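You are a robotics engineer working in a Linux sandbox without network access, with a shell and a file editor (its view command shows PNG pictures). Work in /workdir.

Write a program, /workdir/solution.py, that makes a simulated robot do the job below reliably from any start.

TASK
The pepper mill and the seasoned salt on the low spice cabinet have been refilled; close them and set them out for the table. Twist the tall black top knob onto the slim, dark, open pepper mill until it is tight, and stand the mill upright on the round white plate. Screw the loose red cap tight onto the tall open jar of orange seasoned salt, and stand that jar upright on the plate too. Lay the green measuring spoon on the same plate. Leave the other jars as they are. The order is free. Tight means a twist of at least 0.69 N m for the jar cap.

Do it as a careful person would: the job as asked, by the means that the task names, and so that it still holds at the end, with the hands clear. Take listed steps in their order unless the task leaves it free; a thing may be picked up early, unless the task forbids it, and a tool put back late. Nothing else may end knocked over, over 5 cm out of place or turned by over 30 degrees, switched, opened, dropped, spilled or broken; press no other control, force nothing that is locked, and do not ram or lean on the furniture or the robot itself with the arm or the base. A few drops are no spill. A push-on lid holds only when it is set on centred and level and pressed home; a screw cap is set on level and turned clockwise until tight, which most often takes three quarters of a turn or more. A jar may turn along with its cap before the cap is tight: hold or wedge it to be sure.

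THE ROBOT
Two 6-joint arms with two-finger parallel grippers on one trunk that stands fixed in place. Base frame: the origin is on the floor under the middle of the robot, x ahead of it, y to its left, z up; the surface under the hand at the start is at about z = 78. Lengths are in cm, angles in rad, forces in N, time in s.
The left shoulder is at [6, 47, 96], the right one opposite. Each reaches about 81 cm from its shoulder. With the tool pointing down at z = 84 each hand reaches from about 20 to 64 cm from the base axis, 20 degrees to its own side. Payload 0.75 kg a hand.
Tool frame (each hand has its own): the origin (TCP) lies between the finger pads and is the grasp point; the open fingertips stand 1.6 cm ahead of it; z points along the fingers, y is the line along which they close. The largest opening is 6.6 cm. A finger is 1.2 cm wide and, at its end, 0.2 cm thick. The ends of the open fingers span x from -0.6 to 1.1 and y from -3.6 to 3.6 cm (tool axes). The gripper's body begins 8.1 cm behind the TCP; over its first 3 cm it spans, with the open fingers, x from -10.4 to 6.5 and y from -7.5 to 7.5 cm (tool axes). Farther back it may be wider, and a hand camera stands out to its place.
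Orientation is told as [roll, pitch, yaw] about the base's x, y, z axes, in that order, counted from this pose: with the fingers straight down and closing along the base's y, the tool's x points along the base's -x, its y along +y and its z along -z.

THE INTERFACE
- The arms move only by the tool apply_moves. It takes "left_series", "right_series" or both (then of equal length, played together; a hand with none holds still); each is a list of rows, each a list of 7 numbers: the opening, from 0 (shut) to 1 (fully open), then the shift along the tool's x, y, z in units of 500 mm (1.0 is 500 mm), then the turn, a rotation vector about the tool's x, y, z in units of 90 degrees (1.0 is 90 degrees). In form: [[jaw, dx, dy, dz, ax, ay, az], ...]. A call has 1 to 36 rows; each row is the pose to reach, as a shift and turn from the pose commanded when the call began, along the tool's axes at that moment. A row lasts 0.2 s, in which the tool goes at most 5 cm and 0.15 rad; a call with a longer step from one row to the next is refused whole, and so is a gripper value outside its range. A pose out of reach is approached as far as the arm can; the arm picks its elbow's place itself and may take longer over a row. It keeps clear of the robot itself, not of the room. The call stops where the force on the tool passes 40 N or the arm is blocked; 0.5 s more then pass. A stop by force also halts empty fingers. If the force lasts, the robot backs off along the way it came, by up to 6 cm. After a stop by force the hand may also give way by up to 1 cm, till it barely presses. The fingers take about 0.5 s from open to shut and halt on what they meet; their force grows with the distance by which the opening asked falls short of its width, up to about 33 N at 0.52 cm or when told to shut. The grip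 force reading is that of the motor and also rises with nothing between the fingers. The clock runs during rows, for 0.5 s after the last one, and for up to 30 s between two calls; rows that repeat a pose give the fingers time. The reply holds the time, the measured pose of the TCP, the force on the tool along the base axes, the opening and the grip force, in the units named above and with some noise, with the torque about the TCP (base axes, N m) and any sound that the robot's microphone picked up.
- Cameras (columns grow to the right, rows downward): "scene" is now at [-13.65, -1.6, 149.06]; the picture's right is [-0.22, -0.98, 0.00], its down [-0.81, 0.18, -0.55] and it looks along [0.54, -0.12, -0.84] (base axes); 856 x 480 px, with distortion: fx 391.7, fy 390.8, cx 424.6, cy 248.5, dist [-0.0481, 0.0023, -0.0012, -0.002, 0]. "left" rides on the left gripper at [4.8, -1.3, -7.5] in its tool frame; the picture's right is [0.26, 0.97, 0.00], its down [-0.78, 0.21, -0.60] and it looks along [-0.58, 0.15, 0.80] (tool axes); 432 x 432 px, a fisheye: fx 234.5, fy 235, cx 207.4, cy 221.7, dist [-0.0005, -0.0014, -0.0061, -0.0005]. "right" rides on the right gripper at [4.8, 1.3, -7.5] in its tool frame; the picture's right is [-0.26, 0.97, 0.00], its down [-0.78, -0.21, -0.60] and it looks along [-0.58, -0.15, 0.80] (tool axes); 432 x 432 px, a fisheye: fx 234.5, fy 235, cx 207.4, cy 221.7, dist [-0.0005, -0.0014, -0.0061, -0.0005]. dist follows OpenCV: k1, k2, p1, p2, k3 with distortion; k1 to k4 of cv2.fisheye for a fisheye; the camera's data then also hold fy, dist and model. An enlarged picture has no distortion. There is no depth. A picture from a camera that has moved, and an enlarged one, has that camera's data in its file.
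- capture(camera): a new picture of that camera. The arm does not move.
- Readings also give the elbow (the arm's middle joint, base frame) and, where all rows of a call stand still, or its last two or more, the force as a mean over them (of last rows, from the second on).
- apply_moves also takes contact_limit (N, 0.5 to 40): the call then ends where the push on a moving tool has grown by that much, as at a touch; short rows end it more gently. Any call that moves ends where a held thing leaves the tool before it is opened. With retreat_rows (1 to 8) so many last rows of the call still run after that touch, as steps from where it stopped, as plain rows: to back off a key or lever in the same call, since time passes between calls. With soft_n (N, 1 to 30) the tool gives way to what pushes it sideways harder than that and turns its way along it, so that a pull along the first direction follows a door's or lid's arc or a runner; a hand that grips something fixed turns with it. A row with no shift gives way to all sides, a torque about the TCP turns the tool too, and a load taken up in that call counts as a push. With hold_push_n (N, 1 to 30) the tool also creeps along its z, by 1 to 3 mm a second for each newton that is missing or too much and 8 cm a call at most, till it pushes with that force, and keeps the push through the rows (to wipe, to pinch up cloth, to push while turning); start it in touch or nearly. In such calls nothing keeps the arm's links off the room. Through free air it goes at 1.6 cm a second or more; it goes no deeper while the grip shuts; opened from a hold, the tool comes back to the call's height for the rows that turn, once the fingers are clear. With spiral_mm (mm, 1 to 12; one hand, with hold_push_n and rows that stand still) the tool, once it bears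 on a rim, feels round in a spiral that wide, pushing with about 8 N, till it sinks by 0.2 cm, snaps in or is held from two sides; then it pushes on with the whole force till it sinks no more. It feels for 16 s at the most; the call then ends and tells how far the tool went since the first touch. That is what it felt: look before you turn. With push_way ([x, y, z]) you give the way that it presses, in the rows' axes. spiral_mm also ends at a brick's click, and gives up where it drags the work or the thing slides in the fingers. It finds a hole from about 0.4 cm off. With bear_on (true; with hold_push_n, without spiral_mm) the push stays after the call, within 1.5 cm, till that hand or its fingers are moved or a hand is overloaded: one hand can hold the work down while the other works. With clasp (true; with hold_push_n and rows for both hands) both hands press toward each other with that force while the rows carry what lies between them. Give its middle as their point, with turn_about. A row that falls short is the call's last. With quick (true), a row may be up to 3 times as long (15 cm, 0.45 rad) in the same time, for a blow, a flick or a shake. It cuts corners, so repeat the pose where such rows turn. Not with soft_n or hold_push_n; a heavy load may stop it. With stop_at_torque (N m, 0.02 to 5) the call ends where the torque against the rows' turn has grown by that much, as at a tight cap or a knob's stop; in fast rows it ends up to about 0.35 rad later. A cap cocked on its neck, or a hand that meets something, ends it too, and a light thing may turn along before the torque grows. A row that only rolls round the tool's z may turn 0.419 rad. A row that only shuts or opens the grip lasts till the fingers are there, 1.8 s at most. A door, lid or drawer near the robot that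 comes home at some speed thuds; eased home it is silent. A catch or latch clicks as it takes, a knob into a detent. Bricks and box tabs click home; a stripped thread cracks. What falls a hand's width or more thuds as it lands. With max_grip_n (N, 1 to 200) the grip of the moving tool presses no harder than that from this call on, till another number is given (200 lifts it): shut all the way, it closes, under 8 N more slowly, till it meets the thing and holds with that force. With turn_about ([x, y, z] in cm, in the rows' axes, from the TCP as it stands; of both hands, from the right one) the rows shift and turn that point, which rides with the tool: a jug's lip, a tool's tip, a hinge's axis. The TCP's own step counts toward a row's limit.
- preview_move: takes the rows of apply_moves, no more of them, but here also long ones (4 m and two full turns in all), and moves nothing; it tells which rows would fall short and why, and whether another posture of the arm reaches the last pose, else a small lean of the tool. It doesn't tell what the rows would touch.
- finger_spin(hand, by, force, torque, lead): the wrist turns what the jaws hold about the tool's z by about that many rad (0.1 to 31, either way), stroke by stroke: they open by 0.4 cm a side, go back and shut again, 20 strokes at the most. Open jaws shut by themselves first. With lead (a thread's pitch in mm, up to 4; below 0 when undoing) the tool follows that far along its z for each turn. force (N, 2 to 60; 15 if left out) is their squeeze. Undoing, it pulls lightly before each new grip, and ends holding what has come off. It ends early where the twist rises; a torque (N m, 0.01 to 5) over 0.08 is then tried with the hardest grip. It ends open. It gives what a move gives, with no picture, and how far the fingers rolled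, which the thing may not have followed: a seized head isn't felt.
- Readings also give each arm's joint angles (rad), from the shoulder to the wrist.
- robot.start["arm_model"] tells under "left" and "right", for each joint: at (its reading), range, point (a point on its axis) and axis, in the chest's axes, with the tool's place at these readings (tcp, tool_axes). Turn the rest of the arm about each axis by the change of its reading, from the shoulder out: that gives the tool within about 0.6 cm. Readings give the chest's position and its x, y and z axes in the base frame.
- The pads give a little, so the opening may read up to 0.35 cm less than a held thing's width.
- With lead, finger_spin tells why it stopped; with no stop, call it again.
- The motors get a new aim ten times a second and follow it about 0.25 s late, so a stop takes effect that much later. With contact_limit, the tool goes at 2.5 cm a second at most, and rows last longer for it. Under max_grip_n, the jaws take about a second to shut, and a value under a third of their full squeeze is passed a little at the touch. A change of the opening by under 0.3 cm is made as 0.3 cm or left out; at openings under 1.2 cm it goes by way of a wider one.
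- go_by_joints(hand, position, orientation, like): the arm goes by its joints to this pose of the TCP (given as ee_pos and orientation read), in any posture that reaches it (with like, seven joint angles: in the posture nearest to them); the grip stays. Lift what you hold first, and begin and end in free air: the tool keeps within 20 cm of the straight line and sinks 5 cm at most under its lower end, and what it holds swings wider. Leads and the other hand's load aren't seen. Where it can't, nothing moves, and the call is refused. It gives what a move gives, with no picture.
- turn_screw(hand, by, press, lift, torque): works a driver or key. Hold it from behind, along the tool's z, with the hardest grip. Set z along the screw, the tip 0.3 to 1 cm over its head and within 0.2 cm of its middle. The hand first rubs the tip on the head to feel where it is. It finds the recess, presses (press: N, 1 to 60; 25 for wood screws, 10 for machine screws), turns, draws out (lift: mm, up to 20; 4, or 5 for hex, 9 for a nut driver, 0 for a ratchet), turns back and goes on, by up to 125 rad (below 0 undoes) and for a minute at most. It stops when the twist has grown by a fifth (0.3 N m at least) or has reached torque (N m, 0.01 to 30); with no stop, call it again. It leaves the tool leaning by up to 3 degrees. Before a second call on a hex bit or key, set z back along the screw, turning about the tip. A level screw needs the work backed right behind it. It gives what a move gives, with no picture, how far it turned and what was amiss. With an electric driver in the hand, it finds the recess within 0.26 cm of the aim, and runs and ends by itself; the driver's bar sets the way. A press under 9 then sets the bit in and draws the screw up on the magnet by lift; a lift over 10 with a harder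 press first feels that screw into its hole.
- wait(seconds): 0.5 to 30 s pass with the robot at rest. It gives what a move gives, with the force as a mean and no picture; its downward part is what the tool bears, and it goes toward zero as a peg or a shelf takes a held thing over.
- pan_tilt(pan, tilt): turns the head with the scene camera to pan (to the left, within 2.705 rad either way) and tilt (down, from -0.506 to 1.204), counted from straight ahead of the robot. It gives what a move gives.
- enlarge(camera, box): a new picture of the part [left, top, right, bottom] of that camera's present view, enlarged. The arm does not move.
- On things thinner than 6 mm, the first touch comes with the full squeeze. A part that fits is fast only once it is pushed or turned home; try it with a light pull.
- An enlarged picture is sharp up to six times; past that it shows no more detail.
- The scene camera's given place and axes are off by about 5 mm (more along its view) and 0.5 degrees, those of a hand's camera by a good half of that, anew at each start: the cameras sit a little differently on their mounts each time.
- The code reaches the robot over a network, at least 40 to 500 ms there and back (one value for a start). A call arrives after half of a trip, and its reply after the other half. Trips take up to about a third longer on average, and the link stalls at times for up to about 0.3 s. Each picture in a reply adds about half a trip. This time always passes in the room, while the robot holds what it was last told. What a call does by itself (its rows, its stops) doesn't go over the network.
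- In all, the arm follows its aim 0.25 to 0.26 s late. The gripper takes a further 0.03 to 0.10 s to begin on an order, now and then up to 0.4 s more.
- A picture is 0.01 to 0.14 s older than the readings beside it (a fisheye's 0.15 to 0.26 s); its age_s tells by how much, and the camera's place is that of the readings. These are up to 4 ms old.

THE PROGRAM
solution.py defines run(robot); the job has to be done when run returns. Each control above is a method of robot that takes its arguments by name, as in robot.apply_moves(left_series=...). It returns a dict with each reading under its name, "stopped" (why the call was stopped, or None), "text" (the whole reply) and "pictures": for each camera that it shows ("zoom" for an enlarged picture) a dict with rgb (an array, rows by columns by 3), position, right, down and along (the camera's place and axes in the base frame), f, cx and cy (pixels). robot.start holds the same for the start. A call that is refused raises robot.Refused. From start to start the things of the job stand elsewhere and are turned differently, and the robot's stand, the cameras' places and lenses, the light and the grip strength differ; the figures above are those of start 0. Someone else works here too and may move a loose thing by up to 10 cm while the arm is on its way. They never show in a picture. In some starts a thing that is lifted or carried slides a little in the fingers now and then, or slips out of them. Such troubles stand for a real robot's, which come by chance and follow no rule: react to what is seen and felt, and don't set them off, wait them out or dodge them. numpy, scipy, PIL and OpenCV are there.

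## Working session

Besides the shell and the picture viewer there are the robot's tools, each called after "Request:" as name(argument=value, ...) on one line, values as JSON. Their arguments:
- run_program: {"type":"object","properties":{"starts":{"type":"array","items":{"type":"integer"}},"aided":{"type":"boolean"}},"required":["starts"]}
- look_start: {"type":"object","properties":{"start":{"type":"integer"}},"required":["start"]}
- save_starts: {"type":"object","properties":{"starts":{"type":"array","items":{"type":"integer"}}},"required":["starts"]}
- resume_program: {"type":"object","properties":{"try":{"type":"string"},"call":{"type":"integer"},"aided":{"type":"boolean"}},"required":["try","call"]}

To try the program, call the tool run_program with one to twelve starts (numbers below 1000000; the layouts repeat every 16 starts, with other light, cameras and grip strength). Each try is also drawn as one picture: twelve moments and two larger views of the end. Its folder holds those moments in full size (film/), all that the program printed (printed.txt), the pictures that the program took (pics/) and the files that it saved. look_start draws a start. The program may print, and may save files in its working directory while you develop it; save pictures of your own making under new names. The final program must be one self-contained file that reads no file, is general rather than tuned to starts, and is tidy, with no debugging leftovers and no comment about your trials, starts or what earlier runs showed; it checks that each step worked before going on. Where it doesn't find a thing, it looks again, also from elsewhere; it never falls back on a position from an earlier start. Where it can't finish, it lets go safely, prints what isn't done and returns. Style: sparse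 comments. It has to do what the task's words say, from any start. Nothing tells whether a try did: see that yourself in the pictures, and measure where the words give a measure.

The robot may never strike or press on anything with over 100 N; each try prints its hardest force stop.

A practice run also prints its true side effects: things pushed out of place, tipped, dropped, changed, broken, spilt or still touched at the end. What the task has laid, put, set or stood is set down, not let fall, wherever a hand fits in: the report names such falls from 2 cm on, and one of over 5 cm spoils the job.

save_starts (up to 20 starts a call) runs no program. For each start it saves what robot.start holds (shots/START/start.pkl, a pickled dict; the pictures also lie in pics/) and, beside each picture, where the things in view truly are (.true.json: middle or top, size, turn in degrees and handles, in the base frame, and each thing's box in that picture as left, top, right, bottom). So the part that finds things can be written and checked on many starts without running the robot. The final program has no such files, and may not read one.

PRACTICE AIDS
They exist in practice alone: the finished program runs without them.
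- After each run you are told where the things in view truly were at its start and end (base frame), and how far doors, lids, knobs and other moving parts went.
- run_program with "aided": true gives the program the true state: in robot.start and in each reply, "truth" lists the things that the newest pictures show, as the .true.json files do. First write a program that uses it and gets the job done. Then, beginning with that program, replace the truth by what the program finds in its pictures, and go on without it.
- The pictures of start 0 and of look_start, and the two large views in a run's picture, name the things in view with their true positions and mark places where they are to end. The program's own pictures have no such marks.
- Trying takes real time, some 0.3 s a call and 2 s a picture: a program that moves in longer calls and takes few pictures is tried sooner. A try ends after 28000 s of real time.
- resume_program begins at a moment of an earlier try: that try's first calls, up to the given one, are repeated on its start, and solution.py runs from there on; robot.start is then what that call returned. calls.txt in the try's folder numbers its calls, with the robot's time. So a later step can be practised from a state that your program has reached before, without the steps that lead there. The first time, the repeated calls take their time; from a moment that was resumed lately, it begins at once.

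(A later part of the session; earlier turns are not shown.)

```bash
cd /workdir && cat src/d_see.py src/e_world.py
```

```text
# ------------------------------------------------------------------- seeing

def ramp(x, low, high):
    return np.clip((x - low) / (high - low), 0, 1)


TOP_SAMPLES = GRID[70:430:6, 300:700:6].reshape(-1, 3)


class Sight:
    """A view with its colour classes and with what hides parts of it."""

    def __init__(self, view, balls=()):
        self.view = view
        self.rgb = cv2.GaussianBlur(view.rgb.astype(np.float32), (0, 0), 0.8)
        hue, sat, value = cv2.split(cv2.cvtColor(self.rgb + 3, cv2.COLOR_RGB2HSV))
        hue = (hue + 180) % 360 - 180
        self.depth = np.full(hue.shape, 1e3, np.float32)
        self.hide(balls)
        pixels = view.project(TOP_SAMPLES)
        top = sample(value, pixels)[self.shows(TOP_SAMPLES, pixels) & (sample(sat, pixels) < 0.3)]
        light = np.log(value / (np.percentile(top, 40) if len(top) > 40 else np.median(value)))
        self.maps = {"red": ramp(hue, -28, -18) * ramp(hue, 8, 4) * ramp(sat, 0.35, 0.55) * ramp(value, 25, 45),
                     "orange": ramp(hue, 3, 7) * ramp(hue, 30, 24) * ramp(sat, 0.33, 0.5) * ramp(value, 25, 45),
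                     "green": ramp(hue, 62, 70) * ramp(hue, 130, 115) * ramp(sat, 0.3, 0.5),
                     "dark": np.clip(-light / 0.55, 0, 3),
                     "pale": ramp(light, 0.05, 0.4) * ramp(sat, 0.3, 0.2)}

    def hide(self, balls):
        ring = np.linspace(0, 2 * np.pi, 16, endpoint=False)
        for *centre, radius in sorted(balls, key=lambda ball: -norm(ball[:3] - self.view.p)):
            away = centre - self.view.p
            if norm(away) > 1.1 * radius and away @ self.view.R[:, 2] > radius * (self.view.model != "fisheye"):
                u = unit(np.cross(away, self.view.R[:, 1]))
                edge = centre + radius * (np.outer(np.cos(ring), u) + np.outer(np.sin(ring), np.cross(unit(away), u)))
                outline = np.clip(self.view.project(edge), -3000, 3000).astype(np.int32)
                cv2.fillConvexPoly(self.depth, outline, float(norm(away) - radius / 2))

    def behind(self, balls):
        other = copy.copy(self)
        other.depth = self.depth.copy()
        other.hide(balls)
        return other

    def shows(self, points, pixels):
        eye = self.view.p
        rise = (DECK_TOP - points[..., 2]) / (eye[2] - points[..., 2] + 1e-9)
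        behind_deck = (0 < rise) & (rise < 1) & (points[..., 0] + rise * (eye[0] - points[..., 0]) < DECK_FRONT + 0.5)
        at = np.clip(pixels, 0, np.array(self.depth.shape[::-1]) - 1).astype(int)
        return self.view.inside(pixels, 4) & ~behind_deck & (self.depth[at[..., 1], at[..., 0]] > norm(points - eye))


def bare_top(view):
    """The pixels that have the colour and the even grain of the cabinet top."""
    rgb, samples = np.log(view.rgb.astype(np.float32) + 8), view.project(TOP_SAMPLES)
    tone = cv2.GaussianBlur(rgb, (0, 0), 1.5) - np.median(sample(rgb, samples), 0)
    fine = cv2.GaussianBlur(rgb.mean(2), (0, 0), 1.0) - cv2.GaussianBlur(rgb.mean(2), (0, 0), 3)
    gx, gy = cv2.Sobel(fine, -1, 1, 0), cv2.Sobel(fine, -1, 0, 1)
    a, b, c = (cv2.GaussianBlur(v, (0, 0), 3.5) for v in (gx * gx, gx * gy, gy * gy))
    weak, strong = (a + c) / 2 - np.hypot((a - c) / 2, b), (a + c) / 2 + np.hypot((a - c) / 2, b)
    usual = np.median(sample(weak, samples))
    bare = (np.ptp(tone, axis=2) < 0.22) & (tone.mean(2) < 0.55) & (weak > 0.3 * usual) & (strong < 5 * usual)
    return cv2.morphologyEx(bare.astype(np.uint8), cv2.MORPH_OPEN, np.ones((7, 7)))


class Drum:
    """A round part of a thing with the colour of its outline; rims tells which rims bound that colour."""

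    def __init__(self, colour, radius, low, high, rims="solid", points=24):
        self.colour, self.radius, self.low, self.high, self.rims, self.points = colour, radius, low, high, rims, points

    def raised(self, by):
        return Drum(self.colour, self.radius, self.low + by, self.high + by, "top")

    def outline(self, feet, R, eye):
        """For each foot: points of the outline, its direction, the way out, and which points count."""
        axis = R[:, 2]
        height = (eye - feet) @ axis
        toward = eye - feet - height[:, None] * axis
        u = unit(toward)[:, None]
        v = np.cross(axis, u)
        graze = np.arccos(np.minimum(self.radius / (norm(toward) + 1e-9), 1))[:, None]
        feet, pieces = feet[:, None], []
        count = int((self.high - self.low) / 0.45)
        for sign in (-1, 1) if count else ():
            out = (np.cos(graze)[..., None] * u + sign * np.sin(graze)[..., None] * v).repeat(count, 1)
            along = np.linspace(self.low, self.high, count + 2)[1:-1, None] * axis
            pieces.append((feet + along + self.radius * out, 0 * out + axis, out, (graze > 0.3).repeat(count, 1)))
        turn = wrap(np.arange(self.points) * 2 * np.pi / self.points + 0.1)
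        out = np.cos(turn)[:, None] * u + np.sin(turn)[:, None] * v
        facing, away = np.abs(turn) < graze - 0.15, np.abs(turn) > graze + 0.1
        for level, sign in {"none": (), "top": ((self.high, 1),)}.get(self.rims, ((self.low, -1), (self.high, 1))):
            end_seen = (sign * (height - level) > 0)[:, None]
            counts = facing if self.rims == "band" else np.where(end_seen, away, facing)
            way = np.where((counts & away)[..., None], out, sign * axis) + 0.3 * (self.rims != "band") * (out + sign * axis)
            pieces.append((feet + level * axis + self.radius * out, np.cross(axis, out), way, counts))
        return [np.concatenate(piece, 1) for piece in zip(*pieces)]

    def middle(self, feet, R, eye):
        centre = feet + R[:, 2] * (self.low + self.high) / 2
        toward = eye - centre
        return centre + self.radius * (self.rims == "band") * unit(toward - np.outer(toward @ R[:, 2], R[:, 2]))


class Flat:
    """A flat part of a thing, given by one side of its outline: x, half width, height."""

    def __init__(self, colour, side):
        self.colour = colour
        side = np.array(side, float)
        self.spine = side[len(side) // 2] * [1, 0, 1]
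        along = np.gradient(side, axis=0)
        self.points, self.along = np.vstack([side, side * [1, -1, 1]]), unit(np.vstack([along, along * [1, -1, 1]]))
        self.out = np.cross(UP, self.along) * np.repeat([1, -1], len(side))[:, None]

    def outline(self, feet, R, eye):
        points = feet[:, None] + self.points @ R.T
        return points, 0 * points + self.along @ R.T, 0 * points + self.out @ R.T, np.ones(points.shape[:2], bool)

    def middle(self, feet, R, eye):
        return feet + R @ self.spine


def outline_in(sight, part, feet, R):
    """The outline in the picture: points, pixels, outward normals, pixels to a cm, and which are in sight."""
    view = sight.view
    points, along, out, counts = part.outline(feet, R, view.p)
    pixels = view.project(points)
    tangent = view.project(points + 0.05 * along) - pixels
    normal = unit(tangent[..., ::-1] * [1, -1])
    normal *= np.sign((normal * (view.project(points + 0.05 * out) - pixels)).sum(-1))[..., None]
    scale = view.f[0] / norm(points - view.p)
    return points, pixels, normal, scale, counts & (norm(tangent) > 0.012 * scale) & sight.shows(points, pixels)


def likeness(sights, parts, feet, R, reach=0.3):
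    """How well the colours along the outlines bear out the thing at each foot, from 0 to 1."""
    total, seen = np.zeros(len(feet)), np.zeros(len(feet))
    for sight in sights:
        for part in parts:
            _, pixels, normal, scale, ok = outline_in(sight, part, feet, R)
            step = normal * (reach * scale)[..., None]
            colour = sight.maps[part.colour]
            weight = ok * np.minimum(scale / 8, 1)
            total += (weight * np.clip(sample(colour, pixels - step) - sample(colour, pixels + step), -1, 1)).sum(1)
            seen += weight.sum(1)
    return total / (seen + 10)


def search(sights, parts, spots, turns):
    """The likeliest poses with the foot at one of the spots and one of the (turn, offset) pairs."""
    found = []
    for R, offset in turns:
        feet = spots + offset
        votes, seen = np.zeros(len(feet)), np.zeros(len(feet))
        for sight in sights:
            middle = parts[0].middle(feet, R, sight.view.p)
            pixels = sight.view.project(middle)
            shown = sight.shows(middle, pixels)
            votes += shown * (sample(sight.maps[parts[0].colour], pixels) > 0.6)
            seen += shown
        feet = feet[np.argsort(-votes / (seen + 0.5))[:min(4000, ((votes > 0) & (votes > 0.25 * seen)).sum())]]
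        if len(feet):
            scores = likeness(sights, parts, feet, R)
            found.append((scores.max(), (feet[scores.argmax()], R)))
    return sorted(found, key=lambda one: -one[0])


def edges(sight, part, pose, reach):
    """Outline points with the edges found near them: point, normal, edge pixel, scale; and how many were sought."""
    points, pixels, normal, scale, ok = (a[0] for a in outline_in(sight, part, pose[0][None], pose[1]))
    points, pixels, normal, scale = points[ok], pixels[ok], normal[ok], scale[ok]
    if not len(points):
        return points, normal, pixels, scale, 0
    n = int(max(reach * scale.mean(), 2.5) * 2)
    steps = np.arange(-n - 5, n + 6) / 2
    line = pixels[:, None] + normal[:, None] * steps[:, None]
    rgb, colour = sample(sight.rgb, line), sample(sight.maps[part.colour], line)
    jump = norm(rgb[:, 6:-4] - rgb[:, 4:-6])
    drop = np.clip(colour[:, :-10] - colour[:, 10:], 0, 1)
    best = (jump * drop * np.exp(-0.5 * (2 * steps[5:-5] / n) ** 2)).argmax(1)
    rows = np.arange(len(best))
    for _ in range(3):
        near = np.clip(best[:, None] + [-1, 0, 1], 0, 2 * n)
        best = near[rows, jump[rows[:, None], near].argmax(1)]
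    a, b, c = (jump[rows, np.clip(best + k, 0, 2 * n)] for k in (-1, 0, 1))
    good = (drop[rows, best] > 0.25) & (b > 3) & (b >= a) & (b >= c) & (best > 0) & (best < 2 * n)
    at = steps[5:-5][best] + 0.25 * (a - c) / (a - 2 * b + c - 1e-6)
    return points[good], normal[good], (pixels + normal * at[:, None])[good], scale[good], len(points)


def fit(sights, parts, pose, loose, axes=np.eye(3), reach=0.6, about=0.0):
    """Refine a pose by the edges. loose: how far it may shift along and turn about the axes, pivoting
    at the height about. Gives the pose, the share of its outline found, and how much of that is in sight."""
    pivot, x = pose[0] + about * pose[1][:, 2], np.zeros(6)

    def moved(x):
        turn = rot(axes @ (x[3:] * loose[3:]))
        return pivot + axes @ (x[:3] * loose[:3]) + turn @ (pose[0] - pivot), turn @ pose[1]

    for span in (reach, reach, 0.6 * reach, 0.25, 0.15):
        now, found, sought = moved(x), [], 0
        for sight in sights:
            for part in parts:
                points, normal, edge, scale, count = edges(sight, part, now, span)
                found.append((sight.view, (points - now[0]) @ now[1], normal, edge, scale))
                sought += count

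        def misfit(x):
            p, R = moved(x)
            return np.concatenate([((view.project(p + body @ R.T) - edge) * normal).sum(1) / np.hypot(0.05 * scale, 0.5)
                                   for view, body, normal, edge, scale in found])

        for _ in range(4):
            r = misfit(x)
            J = np.stack([(misfit(x + 1e-3 * e) - r) / 1e-3 for e in np.eye(6)], 1)
            w = 0.3 / (1 + (r * 0.15 / span) ** 2)
            x = x - np.linalg.solve(J.T * w @ J + np.eye(6), J.T @ (w * r) + x)
    count = int((np.abs(misfit(x)) < 2).sum())
    return moved(x), count / (sought + 5), sought


def centre_of_rings(view, guess, radii):
    """The point near a guess, at its height, round which the picture shows the clearest rings; and how clear."""
    tones = np.log(view.rgb.astype(np.float32) + 10)
    rings = radii[:, None, None] * [heading(a) for a in np.arange(0, 360, 10) * DEG]
    square = np.stack(np.meshgrid(*[np.linspace(-1, 1, 17)] * 2, [0]), -1).reshape(-1, 3)
    for span in (0.8, 0.12):
        spots = guess + span * square
        steps = np.diff(sample(tones, view.project(spots[:, None, None] + rings)), axis=1)
        contrast = norm(np.sort(steps, axis=2)[:, :, 8:-8].mean(2))
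        best = norm(contrast).argmax()
        guess = spots[best]
    return guess, contrast[best].max()


# --------------------------------------------------------------- the things

class Thing:
    """Something of the job. Its pose is that of the middle of its foot, with z along its axis.
    It is held at the height waist to be screwed, and at the height carry, with one of the pitches, to be moved."""

    def __init__(self, name, radius, height, body, waist=0.0, carry=0.0, pitches=(90, 60, 45)):
        self.name, self.radius, self.height, self.body = name, radius, height, body
        self.waist, self.carry, self.pitches = waist, carry, pitches
        self.pose = self.hand = self.grip = None
        self.faint = []  # parts that stand out only while it is held up
        self.slide = height / 3 * UP  # how far it may slide in the fingers
        self.lift = 4.8
        self.likely = 0.68  # the least merit of a match that finds it
        self.fell = self.missed = False

    @property
    def parts(self):
        return self.body

    @property
    def balls(self):
        count = int(self.height / self.radius * 1.5) + 1
        low = min(self.radius, self.height / 2)
        return rod(low * UP, (self.height - low) * UP, [self.radius * 1.05] * count)

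    @property
    def upright(self):
        return self.pose[1][2, 2] > np.cos(12 * DEG)

    def distance(self, points):
        local = (points - self.pose[0]) @ self.pose[1]
        side, end = norm(local[..., :2]) - self.radius, np.abs(local[..., 2] - self.height / 2) - self.height / 2 - 0.2
        return np.hypot(np.maximum(side, 0), np.maximum(end, 0)) + np.minimum(np.maximum(side, end), 0)


class Spoon(Thing):
    """Its x runs along the handle to the bowl; its radius is half the width of the handle."""

    balls = rod([-5.3, 0, 0.3], [4.6, 0, 0.8], [0.9] * 9 + [1.5])

    def __init__(self):
        handle = [(x, 0.61 - 0.044 * x) for x in np.arange(-5.6, 3, 0.6)]
        bowl = [(4.62 - 1.4 * np.cos(a), 1.4 * np.sin(a)) for a in np.linspace(0.8, 3.0, 7)]
        side = [(x, y, 0.8 + 0.11 * x) for x, y in [(-6.1, 0.15), (-6.1, 0.55)] + handle + bowl]
        super().__init__("spoon", 0.57, 1.5, [Flat("green", side)], pitches=(90, 75, 62, 52, 42))
        self.slide = np.array([4.0, 0, 0])

    def distance(self, points):
        balls = placed(self.pose, self.balls)
        return (norm(points[..., None, :] - balls[:, :3]) - balls[:, 3]).min(-1)


class Vessel(Thing):
    """A thing that takes a top at the height seat. While it is open it shows the marks, and from above the rings
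    of its mouth (height, radii, least contrast). twists: the torque that is enough for it, and the one aimed at."""

    def __init__(self, name, radius, height, body, waist, carry, top, seat, marks, mouth, twists):
        super().__init__(name, radius, height, body, waist, carry, (15, 30, 45, 60))
        self.top, self.seat, self.marks, self.mouth, self.twists = top, seat, marks, mouth, twists
        self.closed = self.tight = False
        self.slide, self.lift = 6.0 * UP, 6.5

    @property
    def top_height(self):
        return self.seat + 0.28 * (not self.tight)

    @property
    def parts(self):
        return self.body + ([part.raised(self.top_height) for part in self.top.body] if self.closed else self.marks)


WELL = 7.5
PLATE_PROFILE = ([0, WELL, 9.3, 13.5], [0.57, 0.57, 1.8, 2.55])
SPOTS = GRID[30:480:4, 80:780:4].reshape(-1, 3)
FLOOR_STEP = 0.5
FLOOR = np.stack(np.meshgrid(np.arange(16, 82, FLOOR_STEP), np.arange(-56, 38, FLOOR_STEP), [TABLE], indexing="ij"), -1)[:, :, 0]
TALLEST = 22.0


class World:
    """What stands where, and how much room that leaves."""

    def __init__(self):
        self.plate = Thing("plate", 13.5, 2.5, [Drum("pale", 13.48, 2.5, 2.5, points=60)])
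        self.cap = Thing("red cap", 2.53, 2.3, [Drum("red", 2.525, 0.07, 2.26)], waist=1.3, carry=1.5)
        self.knob = Thing("knob", 1.665, 3.6, [Drum("dark", 1.665, 0.1, 3.5)], waist=2.3, carry=2.0)
        self.spoon = Spoon()
        self.jar = Vessel("salt jar", 2.82, 16.8, [Drum("orange", 2.84, 3.5, 10.5, "none")], waist=8.5, carry=10.8,
                          top=self.cap, seat=14.87,
                          marks=[Drum("pale", 2.22, 16.8, 16.8), Drum("red", 2.45, 14.2, 14.9, "band", points=32)],
                          mouth=(16.8, np.arange(1.8, 2.7, 0.1), 0.17), twists=(0.8, 1.0))
        self.mill = Vessel("pepper mill", 1.88, 12.4, [Drum("red", 1.89, 6.15, 7.39, "band")], waist=6.3, carry=6.6,
                           top=self.knob, seat=9.15, marks=[Drum("dark", 1.65, 8.5, 8.77, "top")],
                           mouth=(8.77, np.arange(1.05, 1.85, 0.1), 0.65), twists=(0.3, 0.72))
        self.knob.likely = 0.95  # much else is dark too
        self.mill.faint = [Drum("dark", 1.89, 1.6, 6.0, "none")]
        self.things = [self.plate, self.jar, self.mill, self.cap, self.knob, self.spoon]
        self.vessels = [self.jar, self.mill]
        self.mishaps = []
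        self.edge, self.back = np.zeros(FLOOR.shape[:2], np.float32), 70.0
        self.expect_anything()

    def expect_anything(self):
        self.clutter = np.zeros(FLOOR.shape[:2], np.float32)

    @property
    def loose(self):
        return [t for t in self.things if not t.hand and not any(v.closed and v.top is t for v in self.vessels)]

    def standing(self, but=()):
        return [t for t in self.loose if t.pose is not None and t is not self.plate and t not in but]

    def balls(self, but=()):
        return [ball for t in self.standing(but) if t is not self.spoon for ball in placed(t.pose, t.balls)]

    def gap(self, balls, but):
        """How far these balls are from the nearest thing."""
        return min([(thing.distance(balls[:, :3]) - balls[:, 3]).min() for thing in self.standing(but)] + [9])

    def ground(self, points, widen=0.0):
        """Height of the cabinet top or the plate under these points."""
        if self.plate.pose is None:
            return TABLE + 0 * points[..., 0]
        out = norm(points[..., :2] - self.plate.pose[0][:2])
        return TABLE + (out < self.plate.radius + widen) * np.interp(out + widen, *PLATE_PROFILE)

    def on_plate(self, thing):
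        if thing.pose is None or self.plate.pose is None or thing.hand or thing.fell:
            return False
        out = norm(placed(thing.pose, thing.balls)[:, :2] - self.plate.pose[0][:2]).max()
        return out < 11 if thing is self.spoon else thing.upright and out < WELL - thing.radius + 1.0

    def plate_spots(self, thing):
        """(cost, spot, yaw): the spoon lies in the middle, along an arm's way in; the jar stands left, the mill right."""
        centre = self.plate.pose[0]
        ways = [bearing(centre - shoulder(side)) for side in ("right", "left")]
        if thing is self.spoon:
            return [(abs(turn) * 2 + abs(back - 1) / 4 + abs(side + 0.8) + 2 * k,
                     centre - back * heading(way + turn) + side * heading(way + turn + np.pi / 2), way + turn + flip)
                    for k, way in enumerate(ways) for turn in (0, -0.2, 0.2, -0.4, 0.4) for back in (1, 3)
                    for side in (-0.8, 3, -4.5) for flip in (0, np.pi)]
        way = ways[0]
        if self.on_plate(self.spoon):
            way = wrap(2 * bearing(self.spoon.pose[1][:, 0])) / 2
        best = way + (np.pi / 2 if thing is self.jar else -np.pi / 2)
        return [(3 * abs(turn) + inward, centre + (WELL - thing.radius - inward) * heading(best + turn), 0.0)
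                for inward in (0.5, 2) for turn in wrap(YAWS[::2])]

    def table_spots(self, thing):
        spots = FLOOR[14:66:6, ::6].reshape(-1, 3)
        if thing is not self.spoon:
            return [(0.05 * abs(spot[0] - 32), spot, 0.0) for spot in spots]
        return [(0.05 * abs(spot[0] - 32), spot, bearing(spot - shoulder(side)) + turn + flip)
                for spot in spots for side in SIDE for turn in (0, -0.4) for flip in (0, np.pi)]

    def places(self, thing, on_plate):
        """Free places for a thing as (cost, pose): in the plate's well, or on the cabinet top."""
        spoon, found = thing is self.spoon, []
        for cost, spot, yaw in self.plate_spots(thing) if on_plate else self.table_spots(thing):
            ends = self.ground(spot + np.outer([-5.5, 4.6], heading(yaw)) * spoon, 1.0 * spoon)
            pose = at_height(spot, ends.mean()), rz(yaw) @ ry((ends[0] - ends[1]) / 10)
            balls = placed(pose, thing.balls) if spoon else np.array([[*pose[0] + UP, thing.radius]])
            if not on_plate:
                free = np.minimum(self.lookup(self.edge, balls)[0], self.lookup(self.clutter, balls)[0] - 1) - balls[:, 3]
                if free.min() < 2 or (self.ground(balls, thing.radius + 1.2) > TABLE).any():
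                    continue
            gap = self.gap(balls, [thing])
            if gap > (0.5 if on_plate else 2.5):
                found.append((cost + 2 / (gap + 0.5), pose))
        return found

    def lookup(self, field, points):
        cells = (points[..., :2] - FLOOR[0, 0, :2]) / FLOOR_STEP
        inside = np.clip(cells, 0, np.array(field.shape) - 1)
        return sample(field, inside[..., ::-1]), norm(cells - inside) * FLOOR_STEP

    def map_clutter(self, view):
        """Find the extent of the cabinet top, and the places on it that aren't seen to be free."""
        bare = bare_top(view)
        pixels = view.project(FLOOR)
        labels = ndimage.label((sample(bare, pixels) > 0) & Sight(view).shows(FLOOR, pixels))[0]
        cells = np.argwhere(labels == np.bincount(labels[labels > 0]).argmax())
        top = cv2.fillConvexPoly(np.zeros(labels.shape, np.uint8), cv2.convexHull(cells[:, ::-1].astype(np.int32)), 1)
        self.edge = (ndimage.distance_transform_edt(np.pad(top, 1))[1:-1, 1:-1] * FLOOR_STEP).astype(np.float32)
        self.back = FLOOR[..., 0][self.edge > 0].max()
        for thing in self.loose:
            if thing.pose is not None:
                balls = rod(0 * UP, 2.5 * UP, [15.5] * 2) if thing is self.plate else thing.balls + [0, 0, 0, 2.0]
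                flat = [1, 1, 0] if thing is self.plate else 1
                hull = placed(thing.pose, balls)[:, None, :3] + balls[:, 3, None, None] * BALL_POINTS * flat
                cv2.fillConvexPoly(bare, cv2.convexHull(view.project(hull.reshape(-1, 3)).astype(np.int32)), 1)
        taken = self.edge > 1
        for height in (0, 1, 2, 3):
            taken &= sample(bare, view.project(FLOOR + height * UP)) == 0
        taken = ndimage.binary_opening(taken, np.ones((5, 5)))
        self.clutter = (ndimage.distance_transform_edt(~taken) * FLOOR_STEP).astype(np.float32)

    def room(self, balls, but=()):
        """For each ball, the room it has beyond a safe margin: from the ground, and from all else."""
        p, r = balls[..., :3], balls[..., 3]
        x, z = p[..., 0], p[..., 2]
        near, beyond = self.lookup(self.clutter, p)
        gaps = [np.hypot(np.hypot(near, beyond), np.maximum(z - TABLE - TALLEST, 0)) - 0.7,
                np.hypot(np.maximum(x - DECK_FRONT, 0), np.maximum(z - DECK_TOP, 0)) - 1.0,
                np.minimum(self.back - 2 - x, np.hypot(np.maximum(self.back - 12 - x, 0), np.maximum(TABLE + 20 - z, 0))) - 1.0]
        gaps += [thing.distance(p) - 0.8 for thing in self.standing(but)]
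        return z - self.ground(p, r) - r - 0.7, np.min(gaps, 0) - r


BALL_POINTS = unit([(x, y, z) for x in range(-2, 3) for y in range(-2, 3) for z in range(-2, 3) if x or y or z])
```

```bash
cd /workdir && cat src/f_plan.py src/g_look.py
```

```text
# ----------------------------------------------------------------- planning

PAD = np.array([0.15, 0.0, 0.7])
YAWS = np.arange(0, 360, 15) * DEG
AWAY = 7.0
BASES = np.array([[6.0, 47.0, 88.0, 10.0], [6.0, -47.0, 88.0, 10.0]])


def parked(side):
    return np.array([20.0, -34.0 * SIDE[side], 113.0]), tool_axes(0.0)


def pinch(point, yaw, pitch):
    """The tool's pose with the middle of its pads at a point."""
    R = tool_axes(yaw, pitch)
    return point - R @ PAD, R


def gap_between(balls, others):
    return (norm(balls[..., None, :3] - others[:, :3]) - others[:, 3]).min(-1) - balls[..., 3]


def cheapest(options):
    return min(options, key=lambda option: option[0], default=(np.inf, None))


class Planner:
    """Rates poses and finds ways for one arm, with a given opening and load, while the other stands still."""

    def __init__(self, world, arm, opening, load=None, grip=None, other=None):
        self.world, self.arm, self.load, self.grip = world, arm, load, grip
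        self.hand = hand_balls(arm.side, opening)
        self.bare = len(self.hand)
        if load:
            self.hand = np.vstack([self.hand, placed(grip, load.balls)])
        self.other = arm.partner.balls if other is None else other

    def slack(self, path, touching=None):
        """The least room at each of these joint readings; the fingers and the load may touch one thing."""
        balls = np.array([arm_balls(self.arm, q, self.hand) for q in path])
        floor, rest = self.world.room(balls, [self.load, touching])
        if self.load:
            # A load may slide down in the fingers, so it keeps farther off the ground.
            floor[:, self.bare:len(self.hand)] = 3 * (floor[:, self.bare:len(self.hand)] + 3.9 - self.load.lift)
        if touching:
            floor[:, :N_FINGER_BALLS] += np.where(floor[:, :N_FINGER_BALLS] > -1.0, 3, 0)
            floor[:, self.bare:len(self.hand)] = 9
            if touching in self.world.standing([self.load]):
                palm = balls[:, N_FINGER_BALLS:self.bare]
                rest[:, 0] = np.minimum(rest[:, 0], (touching.distance(palm[..., :3]) - palm[..., 3]).min(1) - 0.3)
        robot = np.minimum(gap_between(balls, self.other).min(1) - 1.0, gap_between(balls[:, :-8], BASES).min(1))
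        return np.minimum(np.minimum(floor, rest).min(1), robot)

    def rate(self, poses, touching):
        """The cost of working at these poses: it grows in tight room and in awkward postures."""
        path = [self.arm.joints(pose) for pose in poses]
        if any(q is None for q in path):
            return np.inf
        path = np.array(path)
        if np.abs(path - path[0]).max() > 1.3 or (path[:, 4] * np.sign(path[0, 4])).min() < STRAIGHT_WRIST + 0.06:
            return np.inf
        slack = self.slack(path, touching).min()
        if slack < 0:
            return np.inf
        mishaps = sum(norm(p - poses[0][0]) + 8 * norm(rotvec(R.T @ poses[0][1])) < 3 for p, R in self.world.mishaps)
        return (2 * mishaps + max(2 - slack, 0) ** 2 + 8 * max(1.1 - path[:, 2].min(), 0) + 0.7 * np.abs(path[:, 3]).max() ** 2
                + 0.1 * np.abs(path[:, 5]).max() + 6 * max(0.4 - np.abs(path[:, 4]).min(), 0))

    def route(self, goal):
        """Joint readings from where the arm is to a pose, by way of random poses if need be."""
        arm, start = self.arm, self.arm.pose
        nodes = [arm.q, arm.joints(goal)]
        if nodes[1] is None:
            return None
        end_slack, rng, legs = self.slack(nodes), np.random.default_rng(0), {}
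        lean = max(self.lean(q) for q in nodes) + 10 * DEG

        def clear(path, want):
            if np.abs(np.diff(path, axis=0)).max() > 0.5 or max(self.lean(q) for q in path) > lean:
                return False
            places = np.array([forward(arm.side, q)[0] for q in path])
            ends = np.stack([norm(places - forward(arm.side, q)[0]) + 8 * np.abs(path - q).max(1) for q in nodes[:2]], 1)
            return (self.slack(path) >= np.minimum(want, (end_slack - 0.2 + 0.25 * want * np.maximum(ends - 2, 0)).min(1))).all()

        def leg(a, b, want):
            if clear(np.array([a] + arm.between(a, b, 2.0)), want):
                return [b]
            straight = self.load and arm.line(arm.pose_at(a), arm.pose_at(b))
            return straight if straight and clear(np.array([a] + straight + [b]), want) else None

        for count, want, rise in ((0, 1.5, 0), (14, 1.5, 2), (40, 1.0, 8), (60, 0.3, 14), (120, 0.0, 24)):
            for _ in range(6 * count):
                p, R = blend(start, goal, np.clip(rng.uniform(-0.3, 1.3), 0, 1))
                p = p + rng.normal(size=3) * [1, 1, 0] * rng.uniform(0, 10) + rng.uniform(0, rise if self.load else 24) * UP
                R = rz(rng.normal() * 0.4) @ R if self.load else R @ rot(rng.normal(size=3) * rng.uniform(0, 0.4))
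                q = arm.joints((p, R))
                if len(nodes) < count and q is not None and abs(q[4]) > 2 * STRAIGHT_WRIST and self.slack([q])[0] > want:
                    nodes.append(q)
            places = np.array([np.r_[forward(arm.side, q)[0], 8 * q] for q in nodes])
            lengths = norm(places[:, None] - places) + 4
            for _ in range(4 * count + 1):
                before = dijkstra(lengths, indices=0, return_predecessors=True)[1]
                if before[1] < 0:
                    break
                chain = [1]
                while chain[0]:
                    chain.insert(0, before[chain[0]])
                for i, j in zip(chain, chain[1:]):
                    if (i, j, want) not in legs:
                        legs[i, j, want] = leg(nodes[i], nodes[j], want)
                    if not legs[i, j, want]:
                        lengths[i, j] = 0
                        break
                else:
                    return [q for i, j in zip(chain, chain[1:]) for q in legs[i, j, want] + [nodes[j]]]
        return None

    def lean(self, q):
        return angle_between(self.arm.pose_at(q)[1] @ self.grip[1][:, 2], UP) if self.load else 0.0


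# ---------------------------------------------------- moving about and looking

SURVEY_POSES = [((28, 12, 105), 0, 90, 0), ((28, 10, 105), 0, 90, -80), ((32, 4, 106), -58, 65, 40),
                ((42, -8, 109), -57, 25, 160), ((32, 10, 110), -55, 5, 160), ((33, 14, 106), -50, 80, 110),
                ((45, 20, 106), 10, 80, 0)]
MIDDLE = np.array([40.0, -6.0, TABLE + 3])
CLEAR = 1.15
STANDING = np.array([1, 1, 1e-3, 1e-4, 1e-4, 1e-4])
RESTING = np.array([1, 1, 0.3, 0.03, 0.03, 0.2])
SEATED = np.array([0.5, 0.5, 0.15, 1e-4, 1e-4, 1e-4])
SLID = np.array([0.6, 0.2, 0.6, 1e-4, 1e-4, 1e-4])
PIVOTED = np.array([0.6, 0.2, 0.6, 1e-4, 0.3, 1e-4])


class Scout:
    """Moves the arms about safely and keeps the world up to date."""

    def __init__(self, robot):
        self.rig, self.world = Rig(robot), World()
        self.arms = list(self.rig.arms.values())

    def planner(self, arm):
        load = arm.load
        return Planner(self.world, arm, arm.reading("opening"), load, load and load.grip)

    def way_to(self, arm, pose):
        route = self.planner(arm).route(pose)
        if route is None:
            raise Trouble(f"no free way for the {arm.side} hand")
        return route

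    def pass_through(self, arm, route):
        stopped = arm.follow(route, 2.2 if arm.load else 3.0)
        self.check_load(arm, stopped)
        if stopped:
            raise Trouble(f"the {arm.side} arm was stopped: {stopped}")

    def travel(self, arm, pose):
        self.pass_through(arm, self.way_to(arm, pose))

    def check_load(self, arm, stopped=None):
        """The spoon can turn on edge between the pads, so shut fingers don't prove that it is gone."""
        thing, slipped = arm.load, "left the tool" in (stopped or "")
        if thing is None:
            return
        width = arm.jaws(0) if slipped else arm.reading("opening")
        if width < 2.0 and (slipped or thing is not self.world.spoon):
            arm.load = thing.hand = thing.pose = None
            thing.fell = True
            raise Trouble(f"the {thing.name} slipped out of the {arm.side} hand")
        if slipped:
            raise Trouble(f"the {thing.name} slipped and was caught again")

    def park(self, arm):
        if arm.miss(parked(arm.side)) > 3:
            self.travel(arm, parked(arm.side))

    def sight(self, view):
        return Sight(view, np.vstack([arm.balls for arm in self.arms]))

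    def scene_sight(self, point, times):
        view = self.rig.true_scene(self.rig.zoom(point, times))
        keep('scene', self, view)  #dbg
        return self.sight(view)

    def hand_sight(self, arm):
        view, q = self.rig.hand_picture(arm)
        view = view.posed(*true_camera(arm.side, q, view, arm.errors))
        keep(arm.side, self, view)  #dbg
        return self.sight(view)

    def survey_poses(self, arm):
        s = -SIDE[arm.side]
        return [(np.array([x, s * y, z], float), tool_axes(s * yaw * DEG, pitch * DEG, s * roll * DEG))
                for (x, y, z), yaw, pitch, roll in SURVEY_POSES]

    def calibrate(self):
        rig = self.rig
        for arm in self.arms:
            self.park(arm)
        rig.aim_head(0.0, 0.95)
        rig.make_chart([rig.zoom([40, -5, TABLE], 2.2), rig.zoom([33, 10, TABLE], 3.8), rig.zoom([33, -16, TABLE], 3.8)])
        for arm in self.arms:
            for pose in self.survey_poses(arm):
                self.travel(arm, pose)
                rig.sight(arm, *rig.hand_picture(arm))
            self.park(arm)
        rig.calibrate()

    def unhidden(self, sights, thing):
        balls = self.world.balls(but=[thing])
        balls += [ball for arm in self.arms if arm.load not in (None, thing)
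                  for ball in placed(compose(arm.pose, arm.load.grip), arm.load.balls)]
        return [sight.behind(balls) for sight in sights]

    def refit(self, thing, sights, pose, reach=0.8):
        world = self.world
        standing = (thing is world.plate or world.ground(pose[0], thing.radius) == TABLE) and pose[1][2, 2] > 0.999
        loose = (STANDING if standing else RESTING).copy()
        if thing is world.spoon:
            loose[5] = 0.2
        if thing in world.vessels and sights[-1].view.model == "fisheye":
            loose[2] = 0.5  # a hand that looks from the side is less sure of its own height
        (p, R), share, sought = fit(sights, thing.parts, pose, loose, reach=reach, about=thing.height / 2)
        return (at_height(p, pose[0][2]) if standing else p, R), share, sought

    def match(self, thing, sights, pose, reach):
        """Fit a thing near a pose; gives the pose and its merit, which is None if the place is hidden."""
        pose, share, sought = self.refit(thing, sights, pose, reach)
        score = likeness(sights, thing.parts, pose[0][None], pose[1])[0]
        if share < 0.5: note('  match', thing.name, pose[0], pose[1][:, 2], f'{score:.2f} {share:.2f}', sought)  #dbg
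        if sought <= 15:
            return pose, None
        return pose, (score + share) * (share > 0.4 or share > 0.25 and score > 0.26)

    def track(self, thing, sights):
        """Look for a thing where it was; gives the merit of what is seen, or None if its place is hidden."""
        pose, merit = self.match(thing, self.unhidden(sights, thing), thing.pose, 0.8)
        if merit:
            thing.pose = pose
        return merit

    def find(self, thing, sights, toppled=False):
        """Like track, but unless the thing is clearly seen, look for a better match anywhere."""
        seen = 0.0 if thing.pose is None else self.track(thing, sights)
        if seen and seen > CLEAR:
            return seen
        world, sights = self.world, self.unhidden(sights, thing)
        spots = SPOTS[::7] if thing is world.plate else np.c_[SPOTS[:, :2], world.ground(SPOTS)]
        if world.edge.any():
            spots = spots[world.lookup(world.edge, spots)[0] > 0]
        if thing is world.spoon:
            stances = [(thing.likely, [(rz(a), 0) for a in np.arange(0, 360, 6) * DEG])]
        else:
            lying = [(rz(a) @ ry(np.pi / 2), thing.radius * UP - thing.height / 2 * heading(a))
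                     for a in np.arange(0, 360, 10) * DEG]
            stances = [(thing.likely, [(np.eye(3), 0)])] + [(thing.likely + 0.27, lying)] * (toppled and thing is not world.plate)
        rival = CLEAR if seen is None else seen + 0.2
        for enough, turns in stances:
            for _, pose in search(sights, thing.parts, spots, turns)[:2]:
                pose, merit = self.match(thing, sights, pose, 1.0)
                free = thing is world.plate or world.gap(placed(pose, thing.balls), [thing]) > -1.2
                note('  search', thing.name, pose[0], pose[1][:, 2], merit and round(merit, 2), free, 'tracked', seen and round(seen, 2))  #dbg
                if free and merit and merit > max(enough, rival):
                    thing.pose = pose
                    return merit
        return seen

    def fit_top(self, vessel, sights):
        seated = compose(vessel.pose, (vessel.top_height * UP, np.eye(3)))
        return fit(sights, vessel.top.parts, seated, SEATED, reach=0.9)

    def survey(self, afresh=False):
        """With the hands parked, find every loose thing; where one isn't seen, look with the hands too."""
        world = self.world
        free = [arm for arm in self.arms if not arm.load]
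        for arm in free:
            self.park(arm)
        sights = [self.scene_sight(MIDDLE, 1.8)]
        for thing in world.loose if afresh else ():
            thing.pose = None
        missing = [thing for thing in world.loose if self.find(thing, sights) == 0]
        for arm, pose in [(arm, self.survey_poses(arm)[i]) for i in (0, 6, 2, 5) for arm in free]:
            if not missing:
                break
            self.travel(arm, pose)
            sights.append(self.hand_sight(arm))
            self.park(arm)
            missing = [thing for thing in missing if not self.find(thing, sights, toppled=True)]
        for thing in missing:
            thing.pose = None
        for vessel in world.vessels:
            # A vessel that isn't found may have lost its loose top; a top that isn't found may sit on its vessel.
            if vessel in missing:
                vessel.closed = vessel.tight
            elif vessel.top in missing and not vessel.hand:
                vessel.closed = self.fit_top(vessel, sights)[1] > 0.35
        if len(free) == 2:
            world.map_clutter(sights[0].view)

    def confirm(self, thing, sight):
        """A close look at a thing that a hand is about to work on; gives the motion from where it was thought to be."""
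        before = thing.pose
        if not (self.track(thing, [sight]) or self.find(thing, [sight, self.scene_sight(before[0], 3)])):
            raise Trouble(f"the {thing.name} isn't where it was")
        if norm(thing.pose[0] - before[0]) > 1.5 or angle_between(thing.pose[1][:, 2], before[1][:, 2]) > 0.2:
            raise Trouble(f"the {thing.name} has moved")
        if thing in self.world.vessels and thing.upright:
            # From the side, the hand judges the distance less well than the head did.
            ahead = unit((before[0] - sight.view.p) * [1, 1, 0])
            thing.pose = shifted(thing.pose, 0.7 * ((before[0] - thing.pose[0]) @ ahead) * ahead)
        return compose(thing.pose, invert(before))

    def check_others(self, sights, near):
        """Make sure that what is in sight near a point still stands where it did."""
        for thing in self.world.loose:
            before = thing.pose
            if before is not None and thing.distance(near) < 20:
                gone = self.track(thing, sights) == 0 and not self.find(thing, sights)
                moved, thing.pose = norm(thing.pose[0] - before[0]) > 1.2, before
                if gone or moved:
                    raise Trouble(f"the {thing.name} has moved")

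    def load_sights(self, arm):
        return [self.hand_sight(arm), self.scene_sight(arm.pose[0] - 6 * UP, 2.5)]

    def measure_grip(self, arm, sights):
        """See how the held thing lies in the fingers now."""
        thing, tool = arm.load, arm.pose
        sights = self.unhidden(sights, thing)
        p, R = compose(tool, thing.grip)
        about = (PAD - thing.grip[0]) @ thing.grip[1][:, 2]
        feet = p + np.outer(np.linspace(-1, 1, 121), R @ thing.slide)
        parts, fits = thing.parts + thing.faint, []
        for foot in (p, feet[(likeness(sights, parts, feet, R, 0.2) - 0.01 * norm(feet - p)).argmax()]):
            for loose, doubt in ((SLID, 0), (PIVOTED, 0.13)):
                pose = foot, R
                for reach in (1.0, 0.4):
                    pose, share, sought = fit(sights, parts, pose, loose, tool[1], reach, about)
                fits.append((doubt + 0.02 * norm(pose[0] - p) - share, (pose, share)))
        pose, share = cheapest(fits)[1]
        grip = compose(invert(tool), pose)
        note('  grip', thing.name, grip[0], 'change', grip[0] - thing.grip[0], 'turn', rotvec(grip[1] @ thing.grip[1].T) / DEG, f'{share:.2f}', sought)  #dbg
        if share > 0.3:
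            thing.grip = grip
```

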